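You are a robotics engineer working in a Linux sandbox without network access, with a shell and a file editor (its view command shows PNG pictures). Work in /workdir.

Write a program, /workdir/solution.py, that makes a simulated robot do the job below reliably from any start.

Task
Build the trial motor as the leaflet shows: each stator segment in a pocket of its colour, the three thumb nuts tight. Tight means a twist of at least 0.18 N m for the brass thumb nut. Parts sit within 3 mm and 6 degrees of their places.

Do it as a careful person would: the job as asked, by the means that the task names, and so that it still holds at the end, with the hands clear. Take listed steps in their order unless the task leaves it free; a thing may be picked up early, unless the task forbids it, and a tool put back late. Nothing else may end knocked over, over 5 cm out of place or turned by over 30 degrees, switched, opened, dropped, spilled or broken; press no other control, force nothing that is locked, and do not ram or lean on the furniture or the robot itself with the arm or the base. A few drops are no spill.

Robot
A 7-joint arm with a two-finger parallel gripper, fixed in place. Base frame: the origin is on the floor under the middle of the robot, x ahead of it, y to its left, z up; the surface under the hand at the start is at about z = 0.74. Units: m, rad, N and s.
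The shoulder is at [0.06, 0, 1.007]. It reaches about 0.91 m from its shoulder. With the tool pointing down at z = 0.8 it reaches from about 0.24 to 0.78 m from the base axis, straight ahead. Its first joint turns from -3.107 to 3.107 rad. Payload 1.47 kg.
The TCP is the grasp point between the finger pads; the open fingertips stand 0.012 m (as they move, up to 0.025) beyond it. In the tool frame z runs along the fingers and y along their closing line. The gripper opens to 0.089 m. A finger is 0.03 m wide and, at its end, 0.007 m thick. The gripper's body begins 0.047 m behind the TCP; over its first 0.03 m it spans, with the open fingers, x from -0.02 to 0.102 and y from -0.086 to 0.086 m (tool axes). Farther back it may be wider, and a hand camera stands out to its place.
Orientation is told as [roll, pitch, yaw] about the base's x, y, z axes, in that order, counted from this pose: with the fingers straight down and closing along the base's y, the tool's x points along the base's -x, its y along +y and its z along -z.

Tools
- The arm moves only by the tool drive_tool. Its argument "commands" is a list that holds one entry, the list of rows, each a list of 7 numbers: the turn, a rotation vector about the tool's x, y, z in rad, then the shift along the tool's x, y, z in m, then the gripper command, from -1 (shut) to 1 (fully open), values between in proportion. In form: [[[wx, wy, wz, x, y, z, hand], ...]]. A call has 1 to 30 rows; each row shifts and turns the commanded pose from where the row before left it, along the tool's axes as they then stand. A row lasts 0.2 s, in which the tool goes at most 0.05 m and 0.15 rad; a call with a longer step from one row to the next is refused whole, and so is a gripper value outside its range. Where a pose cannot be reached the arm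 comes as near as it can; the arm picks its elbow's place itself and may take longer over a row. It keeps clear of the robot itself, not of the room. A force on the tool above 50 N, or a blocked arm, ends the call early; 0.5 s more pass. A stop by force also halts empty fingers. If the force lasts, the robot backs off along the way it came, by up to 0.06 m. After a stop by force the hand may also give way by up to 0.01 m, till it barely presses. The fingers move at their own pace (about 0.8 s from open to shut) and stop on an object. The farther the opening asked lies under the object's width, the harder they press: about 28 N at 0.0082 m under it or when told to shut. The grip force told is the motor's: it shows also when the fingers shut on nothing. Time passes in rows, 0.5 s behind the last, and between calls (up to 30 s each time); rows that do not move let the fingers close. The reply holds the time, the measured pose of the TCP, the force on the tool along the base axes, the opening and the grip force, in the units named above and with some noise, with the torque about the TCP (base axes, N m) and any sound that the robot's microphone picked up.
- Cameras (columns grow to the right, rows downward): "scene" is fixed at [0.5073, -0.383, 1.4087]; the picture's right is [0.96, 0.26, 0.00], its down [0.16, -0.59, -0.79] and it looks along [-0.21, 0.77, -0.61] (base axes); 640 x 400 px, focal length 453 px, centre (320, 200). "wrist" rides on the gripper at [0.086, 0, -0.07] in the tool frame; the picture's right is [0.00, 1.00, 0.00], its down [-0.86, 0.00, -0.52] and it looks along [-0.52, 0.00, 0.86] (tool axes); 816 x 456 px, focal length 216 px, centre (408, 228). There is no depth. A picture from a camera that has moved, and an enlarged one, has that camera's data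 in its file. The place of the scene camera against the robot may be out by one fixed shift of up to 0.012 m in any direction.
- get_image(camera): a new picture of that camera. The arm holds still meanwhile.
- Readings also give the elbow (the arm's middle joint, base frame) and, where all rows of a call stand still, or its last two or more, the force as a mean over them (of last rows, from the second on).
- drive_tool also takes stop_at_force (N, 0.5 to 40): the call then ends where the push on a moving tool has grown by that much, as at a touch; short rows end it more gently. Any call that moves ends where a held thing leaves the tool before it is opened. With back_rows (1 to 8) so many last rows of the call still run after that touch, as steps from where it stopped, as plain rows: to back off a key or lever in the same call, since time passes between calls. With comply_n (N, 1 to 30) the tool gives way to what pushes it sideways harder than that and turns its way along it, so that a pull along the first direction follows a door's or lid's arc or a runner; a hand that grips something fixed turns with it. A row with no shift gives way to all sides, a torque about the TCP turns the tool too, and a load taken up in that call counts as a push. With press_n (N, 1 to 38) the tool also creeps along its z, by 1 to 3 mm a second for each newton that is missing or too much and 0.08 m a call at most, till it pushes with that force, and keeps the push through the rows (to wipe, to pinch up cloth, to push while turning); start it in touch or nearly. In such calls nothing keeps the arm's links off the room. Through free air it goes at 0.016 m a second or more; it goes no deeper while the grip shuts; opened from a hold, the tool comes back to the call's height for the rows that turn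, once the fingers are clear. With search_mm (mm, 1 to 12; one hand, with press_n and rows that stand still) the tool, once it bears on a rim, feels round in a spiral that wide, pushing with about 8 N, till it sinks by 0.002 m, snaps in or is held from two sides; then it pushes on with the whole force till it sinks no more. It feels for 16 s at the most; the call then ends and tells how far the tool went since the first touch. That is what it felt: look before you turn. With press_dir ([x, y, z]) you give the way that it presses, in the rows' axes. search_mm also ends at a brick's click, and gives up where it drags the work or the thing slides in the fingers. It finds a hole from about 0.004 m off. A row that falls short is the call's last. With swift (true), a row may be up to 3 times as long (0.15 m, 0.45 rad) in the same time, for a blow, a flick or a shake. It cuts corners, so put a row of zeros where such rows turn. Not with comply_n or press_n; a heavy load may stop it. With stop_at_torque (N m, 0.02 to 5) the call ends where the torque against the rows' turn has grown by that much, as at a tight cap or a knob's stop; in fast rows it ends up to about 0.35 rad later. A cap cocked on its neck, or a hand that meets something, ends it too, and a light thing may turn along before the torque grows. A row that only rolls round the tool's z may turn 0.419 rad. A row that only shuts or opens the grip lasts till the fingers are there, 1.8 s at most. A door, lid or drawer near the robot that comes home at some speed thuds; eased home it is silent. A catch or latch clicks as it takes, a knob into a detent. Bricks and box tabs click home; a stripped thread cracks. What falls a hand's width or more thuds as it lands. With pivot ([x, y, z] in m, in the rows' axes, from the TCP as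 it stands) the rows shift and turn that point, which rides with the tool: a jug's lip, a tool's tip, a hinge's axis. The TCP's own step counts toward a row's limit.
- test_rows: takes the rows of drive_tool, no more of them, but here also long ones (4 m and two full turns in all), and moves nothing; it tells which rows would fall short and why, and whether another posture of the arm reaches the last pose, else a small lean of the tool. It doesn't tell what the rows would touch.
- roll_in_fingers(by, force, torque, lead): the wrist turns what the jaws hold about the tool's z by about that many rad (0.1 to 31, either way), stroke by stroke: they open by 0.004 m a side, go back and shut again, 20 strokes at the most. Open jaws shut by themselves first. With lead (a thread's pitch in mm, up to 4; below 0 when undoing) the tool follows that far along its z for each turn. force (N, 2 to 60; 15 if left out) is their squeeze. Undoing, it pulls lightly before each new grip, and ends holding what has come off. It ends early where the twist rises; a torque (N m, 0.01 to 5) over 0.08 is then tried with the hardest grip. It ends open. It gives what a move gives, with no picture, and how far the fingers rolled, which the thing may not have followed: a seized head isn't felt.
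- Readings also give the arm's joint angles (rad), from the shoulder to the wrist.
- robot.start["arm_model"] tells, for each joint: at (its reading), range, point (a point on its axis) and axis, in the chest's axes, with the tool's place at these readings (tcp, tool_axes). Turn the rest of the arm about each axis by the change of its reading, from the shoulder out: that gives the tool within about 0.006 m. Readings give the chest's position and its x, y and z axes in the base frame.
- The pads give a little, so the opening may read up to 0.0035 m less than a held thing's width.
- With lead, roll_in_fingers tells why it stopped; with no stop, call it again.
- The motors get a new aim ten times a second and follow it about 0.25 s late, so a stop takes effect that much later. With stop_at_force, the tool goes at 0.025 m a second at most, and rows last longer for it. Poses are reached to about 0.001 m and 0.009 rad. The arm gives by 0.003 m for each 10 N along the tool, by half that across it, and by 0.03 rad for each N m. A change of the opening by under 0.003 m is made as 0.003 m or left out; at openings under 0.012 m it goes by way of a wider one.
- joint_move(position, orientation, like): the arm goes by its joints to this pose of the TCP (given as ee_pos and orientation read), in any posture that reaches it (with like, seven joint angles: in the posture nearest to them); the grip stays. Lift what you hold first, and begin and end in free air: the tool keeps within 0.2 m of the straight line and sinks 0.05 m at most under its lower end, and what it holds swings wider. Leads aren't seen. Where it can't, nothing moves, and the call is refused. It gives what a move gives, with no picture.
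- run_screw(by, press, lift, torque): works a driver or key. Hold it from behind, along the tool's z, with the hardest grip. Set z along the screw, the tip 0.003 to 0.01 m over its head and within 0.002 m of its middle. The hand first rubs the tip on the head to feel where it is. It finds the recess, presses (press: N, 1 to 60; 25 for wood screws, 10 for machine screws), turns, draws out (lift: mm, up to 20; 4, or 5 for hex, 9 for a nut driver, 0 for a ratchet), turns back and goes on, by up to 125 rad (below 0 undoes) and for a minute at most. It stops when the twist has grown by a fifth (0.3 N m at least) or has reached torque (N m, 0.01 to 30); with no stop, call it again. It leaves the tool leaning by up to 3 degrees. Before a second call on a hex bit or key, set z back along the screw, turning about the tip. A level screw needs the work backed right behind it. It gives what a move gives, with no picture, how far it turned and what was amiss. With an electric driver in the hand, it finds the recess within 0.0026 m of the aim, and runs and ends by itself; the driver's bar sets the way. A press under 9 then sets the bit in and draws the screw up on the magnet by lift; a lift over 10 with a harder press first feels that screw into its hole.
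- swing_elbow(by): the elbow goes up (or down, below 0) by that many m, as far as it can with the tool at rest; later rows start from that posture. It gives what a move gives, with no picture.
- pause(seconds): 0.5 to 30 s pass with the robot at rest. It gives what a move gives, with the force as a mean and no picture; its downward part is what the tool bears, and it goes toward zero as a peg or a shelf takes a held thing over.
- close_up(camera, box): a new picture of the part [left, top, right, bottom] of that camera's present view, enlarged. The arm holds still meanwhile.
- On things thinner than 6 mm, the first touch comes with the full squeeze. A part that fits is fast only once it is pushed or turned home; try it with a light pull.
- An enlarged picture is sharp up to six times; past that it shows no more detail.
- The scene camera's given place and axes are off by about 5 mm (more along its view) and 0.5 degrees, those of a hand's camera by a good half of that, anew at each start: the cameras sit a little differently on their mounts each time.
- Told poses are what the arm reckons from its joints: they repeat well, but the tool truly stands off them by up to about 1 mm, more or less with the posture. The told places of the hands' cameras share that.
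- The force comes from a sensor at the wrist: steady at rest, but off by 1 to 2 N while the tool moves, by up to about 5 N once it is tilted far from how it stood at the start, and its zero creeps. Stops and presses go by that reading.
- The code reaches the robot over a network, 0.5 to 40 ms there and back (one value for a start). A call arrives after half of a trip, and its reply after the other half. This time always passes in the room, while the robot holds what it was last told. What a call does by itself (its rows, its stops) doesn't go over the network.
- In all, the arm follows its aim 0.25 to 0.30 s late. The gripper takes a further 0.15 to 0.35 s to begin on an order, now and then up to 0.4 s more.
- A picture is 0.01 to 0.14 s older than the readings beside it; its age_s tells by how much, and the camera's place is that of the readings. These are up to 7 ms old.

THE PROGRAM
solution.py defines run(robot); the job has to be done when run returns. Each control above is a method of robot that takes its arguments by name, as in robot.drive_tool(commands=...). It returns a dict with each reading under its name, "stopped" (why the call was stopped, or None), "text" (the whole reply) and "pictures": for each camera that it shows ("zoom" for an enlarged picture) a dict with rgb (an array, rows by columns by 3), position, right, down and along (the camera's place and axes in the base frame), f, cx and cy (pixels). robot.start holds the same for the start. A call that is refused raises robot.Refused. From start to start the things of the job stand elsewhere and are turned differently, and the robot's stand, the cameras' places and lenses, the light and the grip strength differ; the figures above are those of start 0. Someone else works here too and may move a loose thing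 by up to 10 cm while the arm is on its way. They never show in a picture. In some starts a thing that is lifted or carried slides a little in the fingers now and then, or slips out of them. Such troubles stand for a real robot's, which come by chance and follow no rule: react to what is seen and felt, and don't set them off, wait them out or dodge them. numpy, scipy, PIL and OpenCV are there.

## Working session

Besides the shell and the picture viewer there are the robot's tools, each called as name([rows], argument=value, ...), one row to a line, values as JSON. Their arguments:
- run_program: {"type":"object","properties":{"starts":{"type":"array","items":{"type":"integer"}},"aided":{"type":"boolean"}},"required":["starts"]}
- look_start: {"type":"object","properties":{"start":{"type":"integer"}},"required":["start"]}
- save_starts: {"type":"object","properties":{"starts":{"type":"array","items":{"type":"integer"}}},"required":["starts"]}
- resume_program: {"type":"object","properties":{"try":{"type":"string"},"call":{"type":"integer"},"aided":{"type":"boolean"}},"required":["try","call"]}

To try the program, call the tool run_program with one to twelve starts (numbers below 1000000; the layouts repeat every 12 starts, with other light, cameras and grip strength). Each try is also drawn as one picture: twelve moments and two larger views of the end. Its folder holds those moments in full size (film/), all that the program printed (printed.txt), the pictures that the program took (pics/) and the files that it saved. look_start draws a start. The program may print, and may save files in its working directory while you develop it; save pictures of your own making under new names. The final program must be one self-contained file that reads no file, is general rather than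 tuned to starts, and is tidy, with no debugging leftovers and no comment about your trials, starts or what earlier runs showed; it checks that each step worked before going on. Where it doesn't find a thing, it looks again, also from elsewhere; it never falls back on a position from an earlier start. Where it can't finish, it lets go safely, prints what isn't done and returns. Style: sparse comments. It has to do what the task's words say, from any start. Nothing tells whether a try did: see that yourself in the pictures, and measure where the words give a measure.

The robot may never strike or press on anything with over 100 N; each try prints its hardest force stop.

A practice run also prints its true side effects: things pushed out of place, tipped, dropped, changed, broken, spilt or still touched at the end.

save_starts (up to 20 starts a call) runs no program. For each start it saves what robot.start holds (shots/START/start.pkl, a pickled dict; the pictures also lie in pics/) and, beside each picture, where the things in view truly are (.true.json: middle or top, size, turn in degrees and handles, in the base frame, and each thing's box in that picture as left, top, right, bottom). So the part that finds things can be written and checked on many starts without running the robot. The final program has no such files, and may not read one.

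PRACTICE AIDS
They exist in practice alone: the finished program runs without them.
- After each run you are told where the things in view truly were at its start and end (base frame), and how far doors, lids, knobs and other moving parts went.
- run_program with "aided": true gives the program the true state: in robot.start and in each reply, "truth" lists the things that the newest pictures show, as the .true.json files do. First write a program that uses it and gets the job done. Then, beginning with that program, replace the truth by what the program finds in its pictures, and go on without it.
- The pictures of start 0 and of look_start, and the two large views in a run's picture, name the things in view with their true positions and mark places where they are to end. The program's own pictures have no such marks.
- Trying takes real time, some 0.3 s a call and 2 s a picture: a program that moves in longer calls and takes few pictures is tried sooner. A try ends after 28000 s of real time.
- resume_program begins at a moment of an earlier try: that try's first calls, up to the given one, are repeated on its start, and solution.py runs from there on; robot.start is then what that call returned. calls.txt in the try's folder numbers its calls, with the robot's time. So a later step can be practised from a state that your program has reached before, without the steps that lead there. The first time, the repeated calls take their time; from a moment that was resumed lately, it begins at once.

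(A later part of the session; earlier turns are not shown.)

```bash
cd /workdir; cat src/h_handling.py
```

```text
# ---------------------------------------------------------------- taking and putting down

FIRM_HOLD = (.002, .0006, .0003, .003, .004, .02)
LOOSE_HOLD = (.003, .002, .003, .02, .08, .04)


def cramped(gap):
    return 1500 * max(0., .006 - gap) + 30 * (gap < .0005)


class Handling(Bench):
    """Plans grasps, takes parts up and puts them down."""

    def __init__(self, robot):
        super().__init__(robot)
        self.tried, self.bad_spots, self.searches = [], [], 0

    def strain(self, pose):
        """The cost of turning the wrist to a pose and of holding it there."""
        twist = self.arm.polar(pose)[5]
        return (.2 * abs(twist - self.arm.polar(self.arm.pose)[5]) + 3 * max(0., abs(twist) + pose.tilt - 2.3)
                + 2 * pose.tilt * abs(twist) + 30 * max(0., .05 - self.arm.leeway(pose)))

    def plan_grasp(self, part, seats):
        """Gives the cheapest grasp on a part, with its cost."""
        arm, kind, options = self.arm, part.kind, []
        for grasp in kind.grasps:
            pose = part.pose @ grasp.pose
            if arm.reaches(pose) and arm.reaches(pose + .03 * UP):
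                on_part = (kind.rest or ORIGIN).inv() @ grasp.pose
                suits = grasp.suits and any(arm.reaches(seat @ on_part) for seat in seats)
                detour = 0 if suits else 3 if grasp.rights or not kind.rest else 8
                failures = sum(d < .01 and a < .2 for d, a in (apart(pose, t) for t in self.tried))
                options.append((grasp.cost + detour + 2 * failures + self.strain(pose), replace(grasp, suits=suits), pose))
        points, best = self.obstacles(part), (np.inf, None)
        for cost, grasp, pose in sorted(options, key=lambda o: o[0]):
            for extra, play in ((0, .016), (1, .008)):
                if cost + extra < best[0]:
                    opening = min(OPEN, grasp.width + grasp.doubt / 2 + (-.011 if grasp.inside else play))
                    total = cost + extra + cramped(min(self.gap(pose + h * UP, opening, points) for h in (0, .025)))
                    if total < best[0]:
                        best = (total, replace(grasp, opening=opening))
        return best

    def over(self, part, grasp, room):
        """The pose above a grasp at which the fingers are that far over the part's top."""
        goal = part.pose @ grasp.pose
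        return goal + (part.points[:, 2].max() - lowest(goal, hand_boxes(grasp.width)[:1]) + room) * UP

    def station(self, part, grasp):
        """The pose from which the part is looked at before it is taken; its camera looks from above."""
        pose = self.over(part, grasp, .045)
        if pose.R[2, 0] < -.1:
            pose = Pose(part.pose.p + (part.kind.height + .06) * UP - .03 * heading(pose.yaw), hand(pose.yaw))
        return self.arm.drawn_in(pose)

    def approach(self, name, seats):
        """Goes over a part of this name, and looks till it is seen where the hand is."""
        part, unclear = None, []
        for _ in range(8):
            choice = [part] if part else [p for p in self.loose if p.kind.name == name]
            if not choice:
                self.look_for(name)
                continue
            (_, grasp), chosen = min(((self.plan_grasp(p, seats), p) for p in choice), key=lambda o: o[0][0])
            if grasp is None:
                self.loose, part = [p for p in self.loose if p not in choice], None
                continue
            station, place = self.station(chosen, grasp), chosen.pose.p
            distance, angle = apart(self.arm.pose, station)
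            if part and distance < .012 and angle < .4:
                return part, grasp
            self.arm.asked = grasp.opening
            self.travel(station)
            if self.arm.awry():
                self.unwind()
                self.travel(station)
            seen = self.notice(self.view(place + chosen.kind.looks.face * UP, 1.8), place, .13)
            if chosen in self.loose and any(norm(place - p) < .008 for p in unclear):
                return chosen, grasp
            self.loose = [p for p in self.loose if p is not chosen]
            seen = [p for p in seen if p.kind.name == name]
            part = next((p for p in seen if norm(p.pose.p - place) < .012), None)
            if not seen:
                unclear.append(place)
                self.look_round(name, place)
        raise Trouble(f'the {name} is not found in reach')

    def look_round(self, name, place):
        """Looks for a part, standing or fallen, near a place."""
        self.may_lie.add(name)
        self.arm.asked = OPEN
        for side in (1, -1) if self.arm.polar(self.arm.pose)[5] > 0 else (-1, 1):
            self.notice(self.overlook(place, side), place, .3)
            if self.missing(name, self.loose) < 1:
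                return

    def clear_fixture(self, name):
        """Takes a part that has fallen on the motor back to the table."""
        stray = self.find_stray(name)
        grasp = stray and self.plan_grasp(stray, [])[1]
        if grasp:
            self.lost, self.arm.asked = stray.pose.p, grasp.opening
            self.travel(self.over(stray, grasp, .03))
            self.take(stray, grasp)
            self.lost = None
            self.put_down()

    def look_for(self, name):
        """Looks over the whole table, from another side each time."""
        self.searches += 1
        if self.searches > 8:
            raise Missing(f'no {name} part is found')
        self.may_lie.add(name)
        self.arm.asked = OPEN
        radius, height, side = ((.6, .27, -1), (.45, .27, 1), (.62, .31, 1), (.4, .31, -1))[self.searches % 4]
        self.take_stock(self.sweep(radius, height, side))
        if self.missing(name, self.loose):
            self.clear_fixture(name)

    def take(self, part, grasp):
        arm, kind = self.arm, part.kind
        goal, over = part.pose @ grasp.pose, self.over(part, grasp, .008)
        self.tried.append(goal)
        arm.asked = grasp.opening
        if apart(arm.aim, over)[1] > .15:
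            self.drive(straight(arm.aim, arm.drawn_in(over + .03 * UP)))
        self.drive(straight(arm.aim, over) + [over])
        self.settle(over)
        if arm.feel(goal + -grasp.doubt * UP, 5):
            if arm.pose.p[2] > goal.p[2] + .002 + grasp.doubt:
                raise Trouble(f'the fingers met something on the way to the {kind.name}')
            arm.move(arm.pose + (tip(grasp.width - 2 * grasp.doubt) - tip(arm.width) + .001) * UP)
        arm.grip(grasp.width + .016 if grasp.inside else 0.)
        if not grasp.inside and not max(.005, grasp.width - .006 - 2 * grasp.doubt) < arm.width < grasp.width + .004 + .001 * grasp.cost:
            arm.grip(grasp.opening)
            raise Trouble(f'the {kind.name} is not between the fingers')
        planned, actual = grasp.pose.inv(), arm.pose.inv() @ part.pose
        between_tips = grasp.pose([0, 0, tip(grasp.width)])
        R = rot(rotvec(actual.R @ planned.R.T) * EY) @ planned.R
        self.load = Load(kind, Pose(actual(between_tips) * (1 - EY) - R @ between_tips, R), grasp)
        if kind.rest and (grasp.suits or grasp.rights):
            self.load = Load(KINDS[kind.name], self.load.held @ kind.rest, grasp)
        self.loose = [p for p in self.loose if p is not part]
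        self.tried.pop()
        stuck = arm.move(arm.drawn_in(over), .005, stop_at_force=20)
        self.check_hold(stuck)
        if stuck:
            self.let_go(grasp.opening, .05)
            raise Trouble(f'the {kind.name} does not come up')

    def fetch(self, name, seats):
        """Takes a part in a grasp that suits its seat, first putting it where that is possible."""
        for _ in range(6):
            part, grasp = self.approach(name, seats)
            self.take(part, grasp)
            if grasp.suits:
                return
            self.put_down()
        raise Trouble(f'no good hold on the {name} is found')

    def attitudes(self, azimuth):
        """The hand's orientations in which the held part can be put down, with their costs."""
        load = self.load
        if load.grasp.rights:
            return [(hand(azimuth + t, lean), 2 * (max(load.grasp.rights) - lean))
                    for lean in load.grasp.rights for t in (0, -.4, .4, -.8, .8)]
        if load.kind.rest:
            yaws = azimuth + ALL_ROUND[::2]
        else:
            twists = (0., -.4, .4) if load.held.tilt > .2 else (-TAU / 4, TAU / 4)
            yaws = azimuth - np.array(twists) - load.held.inv().yaw
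        return [(rot(a * UP) @ load.held.R.T, 0.) for a in yaws]

    def free_place(self):
        """A pose for the held part on a bare spot of the table, from where it is easy to take."""
        arm, load, points = self.arm, self.load, self.obstacles()
        hull = ConvexHull(np.array(self.known_top + list(self.plate(PLATE_BODY)))[:, :2]).equations
        spots = np.array([arm.around(az, r, self.table) for az in np.arange(-.6, 1.8, .05) for r in np.arange(.36, .69, .025)])
        outside = (spots[:, :2] @ hull[:, :2].T + hull[:, 2]).max(1)
        room = cKDTree(points[:, :2]).query(spots[:, :2])[0] - min(load.kind.radius, .055)
        costs = 3 * norm(spots - arm.pose.p) + 60 * np.maximum(0, .045 - room) + 40 * np.maximum(0, outside + .03)
        costs += sum(10 * (norm(spots - spot) < .07) for spot in self.bad_spots)
        onward = [g for g in load.kind.grasps if load.kind.rest and (g.suits or g.rights)]
        best = (np.inf, None)
        for i in np.argsort(costs)[:80]:
            for R, cost in self.attitudes(arm.azimuth(spots[i])) if costs[i] < best[0] else ():
                body = load.kind.body @ (R @ load.held.R).T
                place = Pose(spots[i] - body.min(0) - np.ptp(body, axis=0) * FLAT / 2, R @ load.held.R)
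                pose = place @ load.held.inv()
                cost += costs[i] + self.strain(pose)
                if cost < best[0] and arm.reaches(pose):
                    cost += cramped(self.gap(pose, load.grasp.width + .02, points) - .004)
                    cost += cramped(cKDTree(place(load.kind.body)).query(points, distance_upper_bound=.03)[0].min() - .01)
                    if onward and cost < best[0]:
                        cost += min([8] + [self.strain(place @ g.pose) + cramped(self.gap(place @ g.pose, g.width + .016, points) - .004)
                                           for g in onward if arm.reaches(place @ g.pose) and arm.spare(place @ g.pose) > .025])
                    best = min(best, (cost, place), key=lambda o: o[0])
        if best[1] is None:
            raise Trouble('there is no room to put the part down')
        return best[1]

    def put_down(self):
        arm, load = self.arm, self.load
        place = self.free_place()
        goal, spot = place @ load.held.inv(), place.p * FLAT + self.table * UP
        self.bad_spots.append(spot)
        self.travel(goal + .05 * UP)
        self.settle(goal + .05 * UP)
        margin = load.slide + load.grasp.doubt
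        touched = arm.feel(goal + -margin * UP, 4)
        self.check_hold(touched)
        if not touched or arm.pose.p[2] > goal.p[2] + margin:
            load.slide = min(load.slide + .012, .05)
            raise Trouble('the table is not felt where it should be')
        if load.grasp.suits or load.grasp.rights:
            self.bad_spots.pop()
        self.loose.append(Part(load.kind, upright(spot, place.yaw)))
        self.let_go(load.grasp.width + (-.011 if load.grasp.inside else .02), load.kind.height + .01)

    def let_go(self, opening, height):
        self.load = None
        self.arm.grip(opening)
        self.rise(height)

    def measure_load(self, margin):
        """Sees how the part lies in the fingers now, if it can; a slide has to match the picture better by that margin."""
        arm, load = self.arm, self.load
        kind, top = load.kind, upright(load.kind.height * UP)

        def outline(eye):
            return moved((shaded_nut_outline if kind.name == 'nut' else kind.outline)(top(eye)), top.inv())
        view = self.view((arm.pose @ load.held)([0, 0, kind.looks.face]), 1.7 if kind.radius > .05 else 2.5)
        view.least_shown = .3
        slack = LOOSE_HOLD if load.grasp.inside else FIRM_HOLD
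        score, pose = refine([view], outline, arm.pose @ load.held @ top, slack, (2.5, 2, 1.2, .7, .7), arm.pose.R)
        pads = upright((tip(arm.width) - .004) * UP)
        to_beat, slides = max(score + margin, .55), np.arange(-.003, .019 if kind.name == 'rotor' else .01, .003)
        for pitch in sorted(np.linspace(-.48, .48, 37), key=abs) if kind.name == 'rotor' else [0.]:
            poses = [arm.pose @ pads @ Pose(z * UP, rot(pitch * EY)) @ pads.inv() @ load.held @ top for z in slides]
            slid = refine([view], outline, view.search(outline, poses, .009, .0015)[1], LOOSE_HOLD, (2, 1.2, .7, .7), arm.pose.R)
            if slid[0] > to_beat:
                score, pose = slid
                to_beat = score + .02
            if score > .8:
                break
        if score > .45:
            load.held = arm.pose.inv() @ pose @ top.inv()
        return score > .45
```

```bash
cd /workdir; cat src/z_job.py; cat src/g_bench.py
```

```text
# ---------------------------------------------------------------- the job

NUT_TORQUE = .28
NUDGES = np.array([[0, 0, 0], [0, 0, 0], [0, 0, 0], [1, 0, 0], [-.5, .87, 0], [-.5, -.87, 0]]) * MM


@dataclass
class Fit:
    """How a part goes in. The heights are those of its foot over the table."""
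    kind: str
    home: float         # where it rests
    entry: float        # where it may first touch
    caught: float       # below this it has found its seat
    release: float      # the opening that lets it go
    pusher: float       # the opening for pressing on it
    top: float          # the face that is pressed on, over its foot
    drop: float = 0.    # how far it slides home by itself
    force: float = 8.   # the push that sets it in
    firm: float = 14.   # the push that brings it home

    @property
    def press_fit(self):
        return self.firm > 20


LEAFLET_STEPS = [
    Fit('bearing', .022, .044, .0292, .04, 0., .016, firm=44.),
    *[Fit(colour, .03, .074, .046, .038, 0., .044, drop=.009) for colour in ('red', 'yellow', 'blue') for _ in range(3)],
    Fit('rotor', .02, .074, .03, .034, 0., .118, drop=.0005),
    Fit('ring', .074, .1085, .09, .028, .07, .011, force=10.),
    *[Fit('spacer', .078, .1085, .097, .025, .01, .016, force=6.)] * 3,
    Fit('shield', .094, .138, .101, .056, .033, .018),
    Fit('bearing', .104, .138, .135, .042, .015, .016, firm=35.),
    *[Fit('nut', .1, .1085, .1072, .04, .04, .016, force=4.)] * 3]


class Job(Handling):
    """Goes through the leaflet's steps."""

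    def __init__(self, robot):
        super().__init__(robot)
        self.seat, self.regrasps = None, 0

    def seats(self, fit):
        """The poses that the part may end in."""
        if fit.kind in PAINT:
            poses = [p for p, c in zip(self.pockets, self.colours) if c == fit.kind]
        elif fit.kind in ('ring', 'shield'):
            poses = [self.studs @ upright([0, 0, 0], a) for a in THIRDS]
        else:
            places = self.studs(STUD_RADIUS * heading(THIRDS)) if fit.kind in ('spacer', 'nut') else [self.housing.p]
            poses = [upright(p, a) for p in places for a in ALL_ROUND]
        poses = [pose + fit.home * UP for pose in poses]
        return [pose for pose in poses if all(p.kind.name != fit.kind or norm(pose.p - p.pose.p) > .01 for p in self.built)]

    def choose_seat(self, fit):
        on_part, points = self.load.held.inv(), self.obstacles()
        options = [(self.strain(s @ on_part) + cramped(self.gap(s @ on_part + fit.drop * UP, fit.release, points)), s)
                   for s in self.seats(fit) if self.arm.reaches(s @ on_part)]
        if not options:
            raise Trouble(f'the {fit.kind} is held the wrong way for its seat')
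        return min(options, key=lambda o: o[0])[1]

    def foot(self):
        return (self.arm.pose @ self.load.held).p[2] - self.table

    def line_up(self, fit, seat):
        """Sees how the part lies in the fingers, and gives the hand's pose that puts it on its seat."""
        doubtful = not self.measure_load(.13 if self.regrasps < 2 else .25)
        held = self.load.held
        doubtful |= fit.kind == 'nut' and (held.tilt > .05 or norm(held.p[:2]) > .002)
        goal = seat @ held.inv()
        if doubtful and self.regrasps < 4 or not self.arm.reaches(goal):
            self.regrasps += 1
            raise Trouble(f'the {fit.kind} has slid in the fingers')
        return goal

    def insert(self, fit, seat):
        """Lowers the held part into its seat till it is caught there."""
        arm = self.arm
        near, clear = ((fit.entry - fit.home + h) * UP for h in (.008, .016))
        self.travel(seat @ self.load.held.inv() + clear)
        for nudge in NUDGES:
            goal = self.line_up(fit, seat) + nudge
            if apart(arm.pose, goal)[1] < .06:
                self.settle(goal + near)
                self.check_hold(arm.feel(goal + fit.drop * UP, fit.force))
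                if self.foot() < fit.caught:
                    return
            self.drive(straight(arm.aim, goal + clear, .015, .06) + [goal + clear])
        raise Trouble(f'the {fit.kind} does not go into its seat')

    def leave(self, fit, seat):
        """Takes the caught part as far as the hold on it allows, and lets go."""
        goal, self.load = seat @ self.load.held.inv(), None
        if fit.press_fit:
            self.push(goal.p + max(0., self.arm.pose.p[2] - .005 - goal.p[2]) * UP, 15)
        elif fit.kind == 'nut':
            self.turn(seat)
        self.let_go(fit.release, .07)

    def push(self, goal, limit):
        """Pushes straight down till the TCP is at the goal or the force at its limit, and eases off."""
        arm = self.arm
        R, out = arm.pose.R, heading(arm.azimuth(goal))
        for _ in range(30):
            step = min(.004, (limit - arm.force[2]) / 1700, arm.pose.p[2] - goal[2] + .001)
            if arm.pose.p[2] < goal[2] or arm.force[2] > limit - 1.2:
                break
            side = (.5 * (goal - arm.pose.p) + arm.force / 4000) * FLAT - .15 * step * out
            if arm.move(arm.aim + (side - step * UP)):
                break
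        arm.follow(straight(arm.aim, Pose(goal * FLAT + arm.pose.p[2] * UP, R), .01))

    def come_over(self, fit, seat, tips, anew=False):
        """Goes over a seated part, and gives the pose in which the fingertips are that high over its foot."""
        arm, points = self.arm, np.vstack([self.obstacles(), seat(KINDS[fit.kind].body)])
        poses = [Pose(seat.p + (tips + tip(fit.pusher)) * UP, hand(a)) for a in seat.yaw + ALL_ROUND]
        goal = min(filter(arm.reaches, poses), key=lambda p: self.strain(p) + 2 * anew * abs(np.cos(p.yaw - arm.pose.yaw))
                   + cramped(self.gap(p + .003 * UP, fit.pusher, points)))
        over = goal + (fit.entry - fit.home + fit.top - tips + .005) * UP
        arm.grip(fit.pusher)
        self.travel(over)
        self.settle(over)
        return goal

    def press(self, fit, seat, attempt):
        """Presses on the part with the fingertips, harder and from another side each time, and feels how high it then stands."""
        arm = self.arm
        level = self.come_over(fit, seat, fit.top, attempt > 0)
        down = level + -.005 * UP
        if arm.feel(down, 4):
            self.push(down.p, min(44, fit.firm + 4 * attempt))
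            self.rise(.005)
            arm.feel(down, 3)
        proud = arm.pose.p[2] - level.p[2]
        self.rise(.06)
        return proud

    def turn(self, seat):
        """Turns the nut between the fingers till it is tight, and tells how far they rolled."""
        arm, rolled, stalls = self.arm, 0., 0
        for _ in range(6):
            reply = self.robot.roll_in_fingers(by=13., force=15., torque=NUT_TORQUE, lead=1.)
            stopped = arm.read(reply) or ''
            arm.aim, arm.asked = arm.pose, arm.width
            rolled += reply['fingers rolled']
            if arm.width < .02:
                self.lost = seat.p
                raise Trouble('the nut is not between the fingers')
            stalls += any(float(torque) > .21 for torque in re.findall(r'slip, at about ([\d.]+) N m', stopped))
            if 'twist at the wrist rose' in stopped or stalls > 1:
                return rolled
            self.settle(Pose(seat.p + (.0075 + tip(.026)) * UP, hand(arm.pose.yaw)))
        raise Trouble('the nut does not get tight')

    def tighten(self, fit, seat):
        """Takes a nut that is on its stud, and turns it tight."""
        goal = self.come_over(fit, seat, .006)
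        if self.arm.feel(goal, 5):
            raise Trouble('the fingers do not get round the nut')
        rolled = self.turn(seat)
        self.let_go(fit.release, .07)
        return rolled

    def inspect(self, fit, seat):
        """How high the picture shows the part over its seat; None if it does not show it there."""
        kind, arm = KINDS[fit.kind], self.arm
        if norm((arm.pose.p - seat.p)[:2]) > .02 or arm.pose.tilt > .2:
            self.travel(Pose(seat.p + (kind.height + .09) * UP, hand(arm.azimuth(seat.p))))
        view = self.view(seat([0, 0, kind.looks.face]), 1.7 if kind.radius > .05 else 2.5)
        score, pose = max((refine([view], kind.outline, seat + h * UP, (.0004, .0004, .003, .004, .004, .02))
                           for h in np.arange(0, fit.entry - fit.home + .004, .004)), key=lambda f: f[0])
        return pose.p[2] - seat.p[2] if score > .5 else None

    def secure(self, fit, seat):
        """Makes sure that the part sits right down in its seat."""
        for attempt in range(8 if fit.press_fit else 4):
            proud = None if fit.press_fit else self.inspect(fit, seat)
            if proud is not None and -.0035 < proud < .002:
                return
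            if fit.kind == 'nut':
                if self.tighten(fit, seat) < 2 and proud is None:
                    return
                continue
            proud = self.press(fit, seat, attempt)
            if -.0035 < proud < .0015 + .0002 * attempt:
                return
            if proud < 0:
                break
        self.seat, self.lost = None, seat.p
        raise Trouble(f'the {fit.kind} does not sit right')

    def recover(self, fit):
        """Empties the hand after a step has gone wrong, and finds out where the part is."""
        if self.load:
            self.put_down()
            self.seat = None
        self.rise_to(.19)
        if self.lost is not None:
            if not self.seat or norm((self.lost - self.seat.p)[:2]) > .05 or self.inspect(fit, self.seat) is None:
                self.seat = None
                self.look_round(fit.kind, self.lost)
                self.clear_fixture(fit.kind)
            self.lost = None

    def mount_part(self, fit):
        if not self.seat:
            self.fetch(fit.kind, self.seats(fit))
            self.seat = self.choose_seat(fit)
            self.insert(fit, self.seat)
            self.leave(fit, self.seat)
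        self.secure(fit, self.seat)
        self.remember_fixture()
        self.built.append(Part(KINDS[fit.kind], self.seat))
        self.seat, self.regrasps, self.searches = None, 0, 0

    def check_nuts(self, fit):
        """Brings each nut to its torque once more, now that all three bear on the shield."""
        for part in self.built:
            if part.kind.name == 'nut':
                self.tighten(fit, part.pose)

    def persist(self, step, fit):
        for attempt in range(16):
            try:
                if attempt:
                    self.recover(fit)
                return step(fit)
            except (Trouble, self.robot.Refused) as trouble:
                print(f'Trying again, as {trouble}.')
        raise Trouble(f'the step with the {fit.kind} keeps failing')

    def build(self):
        self.explore()
        for fit in LEAFLET_STEPS[len(self.built):]:
            self.persist(self.mount_part, fit)
        self.persist(self.check_nuts, LEAFLET_STEPS[-1])

    def withdraw(self):
        """Leaves the hand empty and clear of everything."""
        for _ in range(4):
            try:
                if self.load:
                    self.put_down()
                return self.rise_to(.25)
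            except (Trouble, self.robot.Refused) as trouble:
                print(f'The hand is not clear yet, as {trouble}.')


def run(robot):
    job = Job(robot)
    try:
        job.build()
        print('The motor is built, and its nuts are tight.')
    except (Trouble, Missing, robot.Refused) as trouble:
        left = [fit.kind for fit in LEAFLET_STEPS[len(job.built):]] + ['the last check of the nuts']
        print(f'Stopped, as {trouble}. Not done: {", ".join(left)}.')
    job.withdraw()
# ---------------------------------------------------------------- the bench

SURVEY_BOX = [190, 16, 626, 260]
TABLE_COLOUR = np.array([75, 135, 95])
PLATE_HALF, PLATE_TOP, RIM_TOP = .09, .01, .044


@dataclass
class Load:
    """A part in the hand, with its pose in the tool frame and how far it may have slid from there."""
    kind: Kind
    held: Pose
    grasp: Grasp
    slide: float = .012


class Bench:
    """Knows what stands where on the table, and moves the hand clear of it."""

    def __init__(self, robot):
        self.robot, self.arm = robot, Arm(robot)
        self.mount, self.gain, self.table = np.zeros(6), 1., TABLE_GUESS
        self.housing = self.plate = self.studs = self.leaflet = self.load = self.lost = self.before = None
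        self.loose, self.stands, self.built, self.known_top, self.may_lie = [], [], [], [], set()

    def obstacles(self, without=None):
        clouds = [p.points for p in self.loose + self.stands + self.built if p is not without]
        if self.studs:
            clouds += [self.studs(HOUSING_BODY), self.plate(PLATE_BODY)]
        if self.leaflet:
            clouds.append(self.leaflet(LEAFLET_BODY))
        return np.vstack(clouds + [np.zeros((1, 3))])

    def gap(self, pose, width, points):
        """The room between the arm's end and the points."""
        points = points[norm(points - pose.p) < .5]
        links = cdist(self.arm.links(pose), points).min(initial=1.) - LINK_RADIUS
        return min(box_gap(pose.inv()(points), hand_boxes(width)), links)

    def passes(self, pose, points, floor):
        width = max(self.arm.width, self.arm.asked)
        if lowest(pose, hand_boxes(width)) < self.table + floor:
            return False
        if self.load:
            at, body = pose @ self.load.held, self.load.kind.body
            box = np.array([[body.min(0), body.max(0)]])
            if lowest(at, box) < self.table + floor or box_gap(at.inv()(points), box) < .014:
                return False
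        return self.gap(pose, width, points) > .014

    def drive(self, path):
        self.expect_free(self.arm.glide(path))

    def expect_free(self, stopped):
        self.check_hold(stopped)
        if stopped:
            raise Trouble(f'the arm was stopped: {stopped}')

    def check_hold(self, stopped=None):
        load, arm = self.load, self.arm
        if load and ('left the tool' in (stopped or '') or not load.grasp.inside and arm.width < load.grasp.width / 3):
            self.load, self.lost = None, arm.pose.p
            raise Trouble(f'the {load.kind.name} has left the fingers')

    def travel(self, goal, floor=.06):
        """Goes up, round and down to the goal, no higher than the things on the way ask."""
        arm, points = self.arm, self.obstacles()
        distance, angle = apart(arm.pose, goal)
        if not self.load and (distance > .1 or angle > .5):
            self.unwind()
        arm.resync()
        way, need = arm.swing(arm.aim, goal), []
        for pose in way:
            while pose.p[2] < self.table + .42 and not self.passes(arm.drawn_in(pose), points, floor):
                pose = pose + .008 * UP
            need.append(pose.p[2])
        need = maximum_filter1d(need, 3)
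        level = np.minimum(np.maximum.accumulate(need), np.maximum.accumulate(need[::-1])[::-1])
        way = [arm.drawn_in(pose + (z - pose.p[2]) * UP) for pose, z in zip(way, level)]
        path = straight(arm.aim, way[0]) + way[:1]
        for a, b in zip(way, way[1:]):
            path += straight(a, b, .048, .145)
        self.drive(path + way[-1:] + straight(way[-1], goal) + [goal])

    def rise(self, height):
        """Lifts the empty hand straight up."""
        arm = self.arm
        arm.resync()
        goal = arm.drawn_in(arm.aim + height * UP)
        for _ in range(3):
            stopped = arm.follow(straight(arm.aim, goal, .02) + [goal])
            if 'left the tool' not in (stopped or ''):
                return self.expect_free(stopped)

    def rise_to(self, height):
        if self.arm.pose.p[2] < self.table + height - .005:
            self.rise(self.table + height - self.arm.pose.p[2])

    def unwind(self):
        if self.arm.awry():
            try:
                self.rise_to(.29)
            except Trouble:
                if self.arm.pose.p[2] < self.table + .2:
                    raise
            self.arm.straighten()

    def settle(self, goal):
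        self.expect_free(self.arm.settle(goal))

    def view(self, point, zoom):
        return self.screened(View(self.arm.picture(point, zoom), self.mount, self.gain))

    def screened(self, view):
        width = self.load.grasp.width if self.load and self.load.grasp.inside else self.arm.width
        view.screens = [(self.arm.pose.inv(), lo - .0007, hi + .0007) for lo, hi in hand_boxes(width)[:8]]
        return view

    def overlook(self, p, side):
        """Takes a wide picture of a place from above."""
        arm = self.arm
        yaw = arm.azimuth(p) - side * TAU / 4
        self.travel(arm.drawn_in(Pose(p * FLAT + (self.table + .2) * UP - .05 * heading(yaw), hand(yaw))), .13)
        return self.view(p, 1.4)

    def sweep(self, radius, height, side=1.):
        """Takes pictures of the whole table in reach."""
        arm, views = self.arm, []
        azimuths = np.linspace(-.5, 1.75, 8) if side > 0 else np.linspace(-.4, 1.8, 8)
        for az in azimuths[::1 if arm.azimuth(arm.pose.p) < .6 else -1]:
            self.travel(Pose(arm.around(az, radius, self.table + height), hand(az - side * TAU / 4)), .13)
            picture = self.robot.close_up(camera='wrist', box=SURVEY_BOX)['pictures']['zoom']
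            views.append(self.screened(View(picture, self.mount, self.gain)))
        return views

    def explore(self):
        """Finds the housing, the leaflet and the parts, and calibrates the camera on the way."""
        arm = self.arm
        twist = arm.reply['joint angles'][6]
        start = Pose(arm.aim.p * FLAT + max(arm.aim.p[2], self.table + .3) * UP, rot(.15 * twist * UP) @ arm.aim.R)
        self.drive(straight(arm.aim, start))
        for radius, side in ((.56, 1), (.46, -1), (.62, -1)):
            views = self.sweep(radius, .31, side)
            self.balance(views)
            found = [p for v in views for p in self.housings(v)]
            if found:
                break
        else:
            raise Trouble('the housing is not found')
        self.housing = max(found, key=lambda p: p.score).pose
        self.leaflet = find_leaflet(views, self.housing, arm.azimuth(self.housing.p))
        self.measure_housing()
        for view in views:
            view.remount(self.mount)
        self.leaflet = find_leaflet(views, self.housing, arm.azimuth(self.housing.p))
        self.take_stock(views)
        self.remember_fixture()

    def balance(self, views):
        greens = np.vstack([v.img[v.masks['table']][::20, :3] for v in views])
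        change = TABLE_COLOUR / np.median(greens, 0) if len(greens) else np.ones(3)
        self.gain = self.gain * change
        for view in views:
            view.recolour(change)

    def housings(self, view):
        kind = KINDS['housing']
        for _, deepest, length in blobs(view, view.masks['pale'], self.table + RIM_TOP):
            if kind.looks.lengths[0] < length < kind.looks.lengths[1]:
                score, pose = match_housing(view, deepest * FLAT + self.table * UP, np.radians(kind.looks.turns), .016)
                if score > kind.looks.good:
                    yield Part(kind, upright(pose.p, pose.yaw), score)

    def measure_housing(self):
        arm, views = self.arm, []
        middle = self.housing.p + .04 * UP
        stations = [(-2.5, .04, 0, .2), (-1.15, .16, .35, .18), (0, .04, 0, .2), (1.15, -.02, -.35, .2), (2.5, .04, 0, .2)]
        for turn, back, lean, height in stations[::1 if arm.polar(arm.pose)[5] > 0 else -1]:
            yaw = arm.azimuth(middle) + turn
            R = hand(yaw, -lean)
            self.travel(Pose(middle + height * UP + back * heading(yaw) - R @ CAMERA_AT, R), .125)
            views.append(self.view(middle, 1.7))
        self.mount, self.housing = calibrate(views, self.housing, FLAT + UP)
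        self.find_studs(views)
        self.table = self.housing.p[2]
        self.table = self.touch(self.studs(.06 * heading(TAU / 6) + RIM_TOP * UP), self.studs.yaw + TAU / 6) - RIM_TOP
        self.mount, self.housing = calibrate(views, upright(self.housing.p * FLAT + self.table * UP, self.housing.yaw), FLAT)
        self.find_studs(views)
        self.pockets = [upright(self.housing(POCKET_RADIUS * heading(a)), self.housing.yaw + a - TAU / 4) for a in NINTHS]
        marks = self.housing(.0605 * heading(NINTHS) + RIM_TOP * UP)
        paint = np.median([v.colours(v.project(marks))[:, :3] for v in views], 0)
        self.colours = [max(PAINT, key=lambda c: rgb @ PAINT[c][:3]) for rgb in paint]
        if any(self.colours.count(c) != 3 for c in PAINT):
            raise Trouble('the colours of the pockets are not clear')

    def find_studs(self, views):
        def best(outline, yaws):
            poses = [upright(self.housing.p, a) for a in yaws]
            return max(poses, key=lambda pose: sum(v.search(outline, [pose], 0, step)[0] for v in views))
        step = .5 * MM
        self.studs = best(stud_outline, self.housing.yaw + TAU / 18 + NINTHS[:3])
        step = 2 * MM
        self.plate = best(plate_outline, np.radians(np.arange(0, 90, 1.5)))

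    def touch(self, point, radial):
        """Feels the height of a surface with the closed fingertips."""
        arm = self.arm
        yaw = arm.azimuth(point) + wrap(radial + TAU / 4 - arm.azimuth(point), np.pi)
        over = Pose(point + (tip(0) + .008) * UP, hand(yaw))
        arm.asked = 0.
        self.travel(over, .125)
        self.settle(over)
        if not arm.feel(over + -.016 * UP, 4):
            raise Trouble('the housing is not felt')
        height = arm.pose.p[2] - tip(0)
        self.drive(straight(arm.aim, over + .07 * UP))
        return height

    def fixture_views(self, stations):
        self.arm.asked, views = OPEN, []
        for pose in stations:
            self.travel(pose)
            self.settle(pose)
            views.append(self.view(self.housing.p + .04 * UP, 1.6))
        return views

    def remember_fixture(self):
        """Keeps two pictures of the motor from above, against which a part that falls on it will show."""
        R = hand(self.arm.azimuth(self.housing.p) - np.copysign(1.2, self.arm.polar(self.arm.pose)[5]), .2)
        stations = [Pose(self.housing.p + .3 * UP + R @ (side * EY - CAMERA_AT), R) for side in (-.06, .06)]
        self.before = (stations, self.fixture_views(stations))

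    def find_stray(self, name):
        """Looks for a part that lies on the motor or its plate."""
        kind, (stations, before) = KINDS[name], self.before
        views, reach = self.fixture_views(stations), PLATE_HALF + .03
        news = [novelty(a, b, self.table + .04, lambda P: abs(self.plate.inv()(P)[..., :2]).max(-1) < reach + kind.height / 2)
                * ~b.masks['table'] for a, b in zip(before, views)]
        across = np.arange(-reach, reach, .004)
        grid = self.plate(np.stack(np.meshgrid(across, across, np.arange(.015, .15, .004)), -1).reshape(-1, len(across), 3))
        blurred = [cv2.GaussianBlur(m.astype(np.float32), (0, 0), .6 * kind.radius / v.pixel(self.housing.p)) for m, v in zip(news, views)]
        start = grid.reshape(-1, 3)[np.prod([v.colours(v.project(grid), m) for m, v in zip(blurred, views)], 0).argmax()]
        colours = ('neutral', 'copper', name) if name in PAINT else ('neutral', *kind.looks.masks)
        maps = [.8 * m + .6 * np.any([v.masks[c] for c in colours], 0) - .8 for m, v in zip(news, views)]
        area, pose = fit_body(views, maps, kind.body, start)
        return stray_part(name, pose) if area > .1 * kind.radius ** 2 else None

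    def on_fixture(self, p):
        if abs(self.plate.inv()(p)[:2]).max() < PLATE_HALF:
            return True
        if self.leaflet:
            x, y, _ = self.leaflet.inv()(p)
            return abs(x) < LEAFLET_WIDTH / 2 + .005 and y > -.005
        return False

    def may_stand(self, p):
        return .24 < norm((p - self.arm.shoulder)[:2]) < .97 and not self.on_fixture(p)

    def missing(self, name, parts=()):
        return KINDS[name].count - sum(p.kind.name == name for p in [*self.built, *parts])

    def dropped_parts(self, view, standing, wanted):
        """Looks for parts in any attitude in what the motor and the standing parts leave unexplained."""
        kinds = [k for name in self.may_lie if self.missing(name) for k in [KINDS[name], *FALLEN.get(name, ())]]
        sure = [p for p in standing if p.score > .78] + self.stands
        clear = view.clear_of(np.vstack([self.studs(HOUSING_BODY), self.plate(PLATE_BODY)] + [p.points for p in sure]))
        return detect(view, self.table, kinds, lambda p: wanted(p) and all(norm(p - s.pose.p) > s.rank for s in sure), clear)

    def take_stock(self, views):
        """Makes the list of loose parts anew from pictures of the whole table."""
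        def best(found):
            kept = []
            for part in sorted(found, key=lambda p: (-p.rank, p.slant / 3 - p.score)):
                if self.missing(part.kind.name, kept) and not any(overlap(part, other) for other in kept):
                    kept.append(part)
            return kept
        found = [p for v in views for p in detect(v, self.table, [KINDS['stand']] + AT_FIRST_SIGHT, self.may_stand)]
        standing = best(found)
        self.may_lie |= {k.name for k in LOOSE if self.missing(k.name, standing)}
        kept = best(found + [p for v in views for p in self.dropped_parts(v, standing, self.may_stand)])
        self.stands = [p for p in kept if not p.kind.grasps] or self.stands
        self.loose = [p for p in kept if p.kind.grasps]
        self.known_top += [p.pose.p for p in kept if p.score > .75 and not p.kind.rest]

    def notice(self, view, near, within):
        """Brings the list of loose parts up to date round a place, and gives those that the picture shows."""
        def wanted(p):
            return norm((p - near)[:2]) < within and self.may_stand(p)
        for part in self.loose[:]:
            top = part.points[part.kind.body[:, 2] > part.kind.looks.face - .006]
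            shown = view.shows(top)
            bare = view.colours(view.project(top), view.masks['table'].astype(np.float32))[shown]
            if shown.mean() > .6 and wanted(part.pose.p) and bare.mean() > .85:
                self.loose.remove(part)
        found, seen = detect(view, self.table, [k for k in AT_FIRST_SIGHT if self.missing(k.name)], wanted), []
        for part in sorted(found + self.dropped_parts(view, found, wanted), key=lambda p: (-p.rank, -p.score)):
            clash = [other for other in self.loose + self.stands if overlap(part, other)]
            if not any(other in seen or other.rank > part.rank + MM for other in clash):
                self.loose = [other for other in self.loose if other not in clash] + [part]
                seen.append(part)
        return seen


def overlap(a, b):
    """Whether two finds claim the same room."""
    if norm((a.pose.p - b.pose.p)[:2]) > a.kind.radius + b.kind.radius:
        return False
    small, large = sorted((a, b), key=lambda p: p.kind.radius)
    if a.kind.name != b.kind.name and small.score > .85 and norm(a.pose.p - b.pose.p) > .03:
        return False
    return norm((large.points - small.pose.p)[:, :2]).min() < max(.004, .6 * min(small.kind.radius, .02))
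```

```bash
cd /workdir; cat src/f_arm.py; cat dev/off.py; cat dev/build.sh dev/resume.sh dev/ed.py dev/sum.sh
```

```text
# ---------------------------------------------------------------- the arm

CAMERA_AXES = np.array([[0, 1, 0], [-.856, 0, -.517], [-.517, 0, .856]]).T
TWIST_LIMIT = 2.8
LINK_RADIUS = .055
BODY_ROOM = .19


def box_gap(points, boxes):
    """The least distance from the points to the boxes, below zero inside one."""
    near = points[((points > boxes.min((0, 1)) - .03) & (points < boxes.max((0, 1)) + .03)).all(1)]
    d = np.maximum(boxes[:, :1] - near, near - boxes[:, 1:])
    return (norm(np.maximum(d, 0)) + np.minimum(d.max(-1), 0)).min(initial=.03)


def lowest(pose, boxes):
    return pose.p[2] + (boxes * pose.R[2]).min(1).sum(1).min()


def between(a, b, t):
    return Pose(a.p + t * (b.p - a.p), a.R @ rot(t * rotvec(a.R.T @ b.R)))


def apart(a, b):
    return norm(b.p - a.p), norm(rotvec(a.R.T @ b.R))


def straight(a, b, step=.03, turn=.12):
    distance, angle = apart(a, b)
    n = int(max(distance / step, angle / turn)) + 1
    return [between(a, b, (i + 1) / n) for i in range(n)]


class Arm:
    """Keeps track of the commanded pose and turns paths into rows."""

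    def __init__(self, robot):
        model = robot.start['arm_model']
        joints = np.array(model['point']) + robot.start['chest position']
        along = np.array(model['tool_axes'][2])
        to_tcp = np.array(model['tcp']) - model['point'][5]
        self.robot, self.shoulder = robot, joints[1]
        self.span = norm(joints[3] - joints[1]) + norm(joints[5] - joints[3])
        self.length, self.crank = to_tcp @ along, norm(np.cross(to_tcp, along))
        self.lens = robot.start['pictures']['wrist']
        self.asked = OPEN
        self.read(robot.start)
        self.aim = self.pose

    def read(self, reply):
        self.reply = reply
        self.pose = Pose(np.array(reply['ee_pos'], float),
                         Rotation.from_euler('xyz', reply['orientation']).as_matrix() @ DOWN)
        self.width, self.force = reply['gripper_width'], np.array(reply['wrist_force'], float)
        return reply.get('stopped')

    def azimuth(self, p):
        return bearing_of(p - self.shoulder)

    def around(self, azimuth, radius, height):
        return self.shoulder * FLAT + radius * heading(azimuth) + height * UP

    def polar(self, pose):
        """Azimuth, radius, height, lean (two) and the wrist's twist of a pose."""
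        az = self.azimuth(pose.p)
        R = rot(-az * UP) @ pose.R
        axis = np.cross(-UP, R[:, 2])
        lean = unit(axis) * np.arctan2(norm(axis), -R[2, 2])
        return np.array([az, norm((pose.p - self.shoulder)[:2]), pose.p[2], *lean[:2],
                         -bearing_of(rot(-lean) @ R[:, 0])])

    def unpolar(self, c):
        return Pose(self.around(*c[:3]), rot(c[0] * UP) @ rot([c[3], c[4], 0]) @ hand(-c[5]))

    def wrist(self, pose):
        z, out = pose.R[:, 2], heading(self.azimuth(pose.p))
        return pose.p - self.length * z - self.crank * unit(out - (out @ z) * z)

    def links(self, pose):
        """Middles of balls that hold the wrist and the forearm."""
        wrist = self.wrist(pose)
        side, back = heading(self.azimuth(wrist) + TAU / 4), unit(self.shoulder - wrist)
        return wrist + np.array([.03 * side, -.03 * side, .06 * back, .12 * back, .18 * back])

    def spare(self, pose):
        return self.span - norm(self.wrist(pose) - self.shoulder)

    def leeway(self, pose):
        """How much nearer to the robot's body the wrist may come."""
        return (self.wrist(pose) - self.shoulder) @ heading(self.azimuth(pose.p)) - BODY_ROOM

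    def reaches(self, pose):
        az, *_, twist = self.polar(pose)
        return self.spare(pose) > .006 and self.leeway(pose) > 0 and abs(twist) + pose.tilt < TWIST_LIMIT and abs(az) < 1.95

    def drawn_in(self, pose):
        """The pose, nearer to the base if it is out of reach."""
        while self.spare(pose) < .005 and norm((pose.p - self.shoulder)[:2]) > .3:
            pose = pose + -.003 * heading(self.azimuth(pose.p))
        return pose

    def swing(self, a, b, step=.04, turn=.13):
        """A path round the base that starts and ends softly; the hand tips over only in the arm's plane."""
        a, b = self.polar(a), self.polar(b)
        knots = np.array([a, a, b, b])
        if abs(a[4] - b[4]) > .3:
            knots[1:3, 3] = 0.
        d = np.diff(knots, axis=0)
        marks = np.cumsum(np.r_[0, 1e-6 + np.maximum(np.hypot(d[:, 0] * max(a[1], b[1]), d[:, 1]) / step,
                                                     (abs(d[:, 0] - d[:, 5]) + norm(d[:, 3:5])) / turn)])
        n = int(marks[-1])
        steps = np.ones(n + 1) if n < 2 else np.r_[.5, np.ones(n), .5]
        at = np.cumsum(np.r_[0, steps]) / steps.sum() * marks[-1]
        return [self.unpolar(c) for c in np.array([np.interp(at, marks, column) for column in knots.T]).T]

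    def follow(self, path, **options):
        """Drives through the poses and tells why it stopped early, if it did."""
        grip = float(np.clip(2 * self.asked / OPEN - 1, -1, 1))
        for i in range(0, len(path), 30):
            piece = path[i:i + 30]
            steps = [a.inv() @ b for a, b in zip([self.aim] + piece, piece)]
            rows = [[*map(float, rotvec(s.R)), *map(float, s.p), grip] for s in steps]
            stopped = self.read(self.robot.drive_tool(commands=[rows], **options))
            distance, angle = apart(self.pose, piece[-1])
            if not stopped and norm(self.force) < 8 and (distance > .012 or angle > .08) and 'press_n' not in options:
                stopped = 'the arm fell short'
            self.aim = self.pose if stopped or 'press_n' in options else piece[-1]
            if stopped:
                return stopped

    def glide(self, path):
        """Follows a path through free air."""
        stopped = self.follow(path)
        if not stopped and norm(self.force) > 12:
            stopped, self.aim = 'something is in the way', self.pose
        return stopped

    def move(self, goal, step=.03, **options):
        return self.follow(straight(self.aim, goal, step), **options)

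    def feel(self, goal, force):
        """Goes slowly towards the goal till something is touched."""
        return self.move(goal, .0025, stop_at_force=force)

    def resync(self):
        """In free air the commanded pose is the measured one, up to rounding."""
        distance, angle = apart(self.aim, self.pose)
        if distance > .001 or angle > .007:
            self.aim = self.pose

    def settle(self, goal):
        for _ in range(4):
            if abs(goal.p - self.pose.p).max() < .00062 and abs(rotvec(goal.R @ self.pose.R.T)).max() < .007:
                break
            self.aim = self.pose
            stopped = self.glide(straight(self.aim, goal) + [goal])
            if stopped:
                return stopped
        self.aim = goal

    def awry(self):
        """Whether the elbow or the wrist has wandered out of the arm's plane."""
        q = np.abs(self.reply['joint angles'])
        return q[4] > 1.9 or self.pose.tilt < .2 and max(q[2], q[4]) > .5

    def straighten(self):
        """Goes by the joints to a plain posture, with the fingers down at the present height."""
        az, radius, height, _, _, twist = self.polar(self.pose)
        twist = np.clip(twist, -2, 2)
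        for higher in (0, .08):
            goal = Pose(self.around(az, np.clip(radius, .4, .52), height + higher), hand(az - twist))
            with suppress(self.robot.Refused):
                self.read(self.robot.joint_move(position=goal.p.tolist(), like=[float(a) for a in (az, 0, 0, 1.4, 0, 1.4, twist)],
                                                orientation=Rotation.from_matrix(goal.R @ DOWN).as_euler('xyz').tolist()))
                break
        self.aim = self.pose

    def grip(self, width):
        self.asked = min(max(width, 0.), OPEN)
        return self.follow([self.aim])

    def picture(self, point, zoom):
        x, y, z = (self.pose.inv()(point) - CAMERA_AT) @ CAMERA_AXES
        half = np.array([self.lens['cx'], self.lens['cy']])
        middle = np.clip(half + self.lens['f'] * np.array([x, y]) / max(z, .01), half / zoom, 2 * half - half / zoom)
        box = [int(round(v)) for v in (*(middle - half / zoom), *(middle + half / zoom))]
        return self.robot.close_up(camera='wrist', box=box)['pictures']['zoom']


from lib import *
def U(v): return None if v is None else Pose(np.array(v[:3]),rot(v[3:]))
class R0:
    Refused=KeyError
def job_at(run,call,shot=0):
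    r=R0(); r.start=pickle.load(open(f'/workdir/shots/{shot}/start.pkl','rb')); s=Job(r)
    d=[json.loads(l.split(' ',1)[1]) for l in open(f'/workdir/runs/{run}/states.txt') if l.startswith(f'{call} ')][-1]
    L=lambda ps:[Part(KINDS[n] if i<0 else FALLEN[n][i],U(v)) for n,i,v in ps]
    s.mount,s.gain,s.table=np.array(d['mount']),np.array(d['gain']),d['table']; s.housing,s.plate,s.studs,s.leaflet=map(U,d['poses'])
    s.pockets=[U(x) for x in d['pockets']]; s.colours=d['colours']; s.loose,s.stands,s.built=L(d['loose']),L(d['stands']),L(d['built'])
    s.known_top=[np.array(x) for x in d['top']]; s.may_lie=set(d['lie'])
    return s
#!/bin/bash
# usage: build.sh [extra.py ...]
cd /workdir
cat src/[a-z]_*.py "$@" > solution.py
python3 -m py_compile solution.py && wc -l solution.py
#!/bin/bash
# usage: resume.sh run call [stop_after] [extra.py]: builds a solution that carries on from the state saved at that call
cd /workdir
echo "STATE=_json.loads('''$(grep "^$2 " runs/$1/states.txt | tail -1 | cut -d' ' -f2-)'''); FIRST=$2; STOP_AFTER=${3:-99}" > /tmp/state.py
dev/build.sh dev/log.py /tmp/state.py $4
def sub(f,a,b):
    f='/workdir/'+('src/'+f if '/' not in f else f); s=open(f).read(); assert s.count(a)==1,(f,a,s.count(a)); open(f,'w').write(s.replace(a,b))
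def cut(f,a,b,new):
    f='/workdir/'+('src/'+f if '/' not in f else f); s=open(f).read(); i=s.index(a); j=s.index(b,i) if b else len(s); open(f,'w').write(s[:i]+new+s[j:])
#!/bin/bash
# usage: sum.sh NNN : notable lines of each log of a run
for d in /workdir/runs/$1_*; do echo "== $(basename $d) $(grep -o 'H \[[^]]*\]' $d/log.txt) $(tail -1 $d/log.txt)"; grep -E "RAISES|!!|~~|UNSEEN|find_stray|press proud|high None" $d/log.txt | grep -v "twist at the wrist rose\|held thing left\|find_stray none\|has left the fingers\|proud -\?0\.[0-9]\|~~.*click" | cut -c1-${2:-140} | head -${3:-8}; done
```

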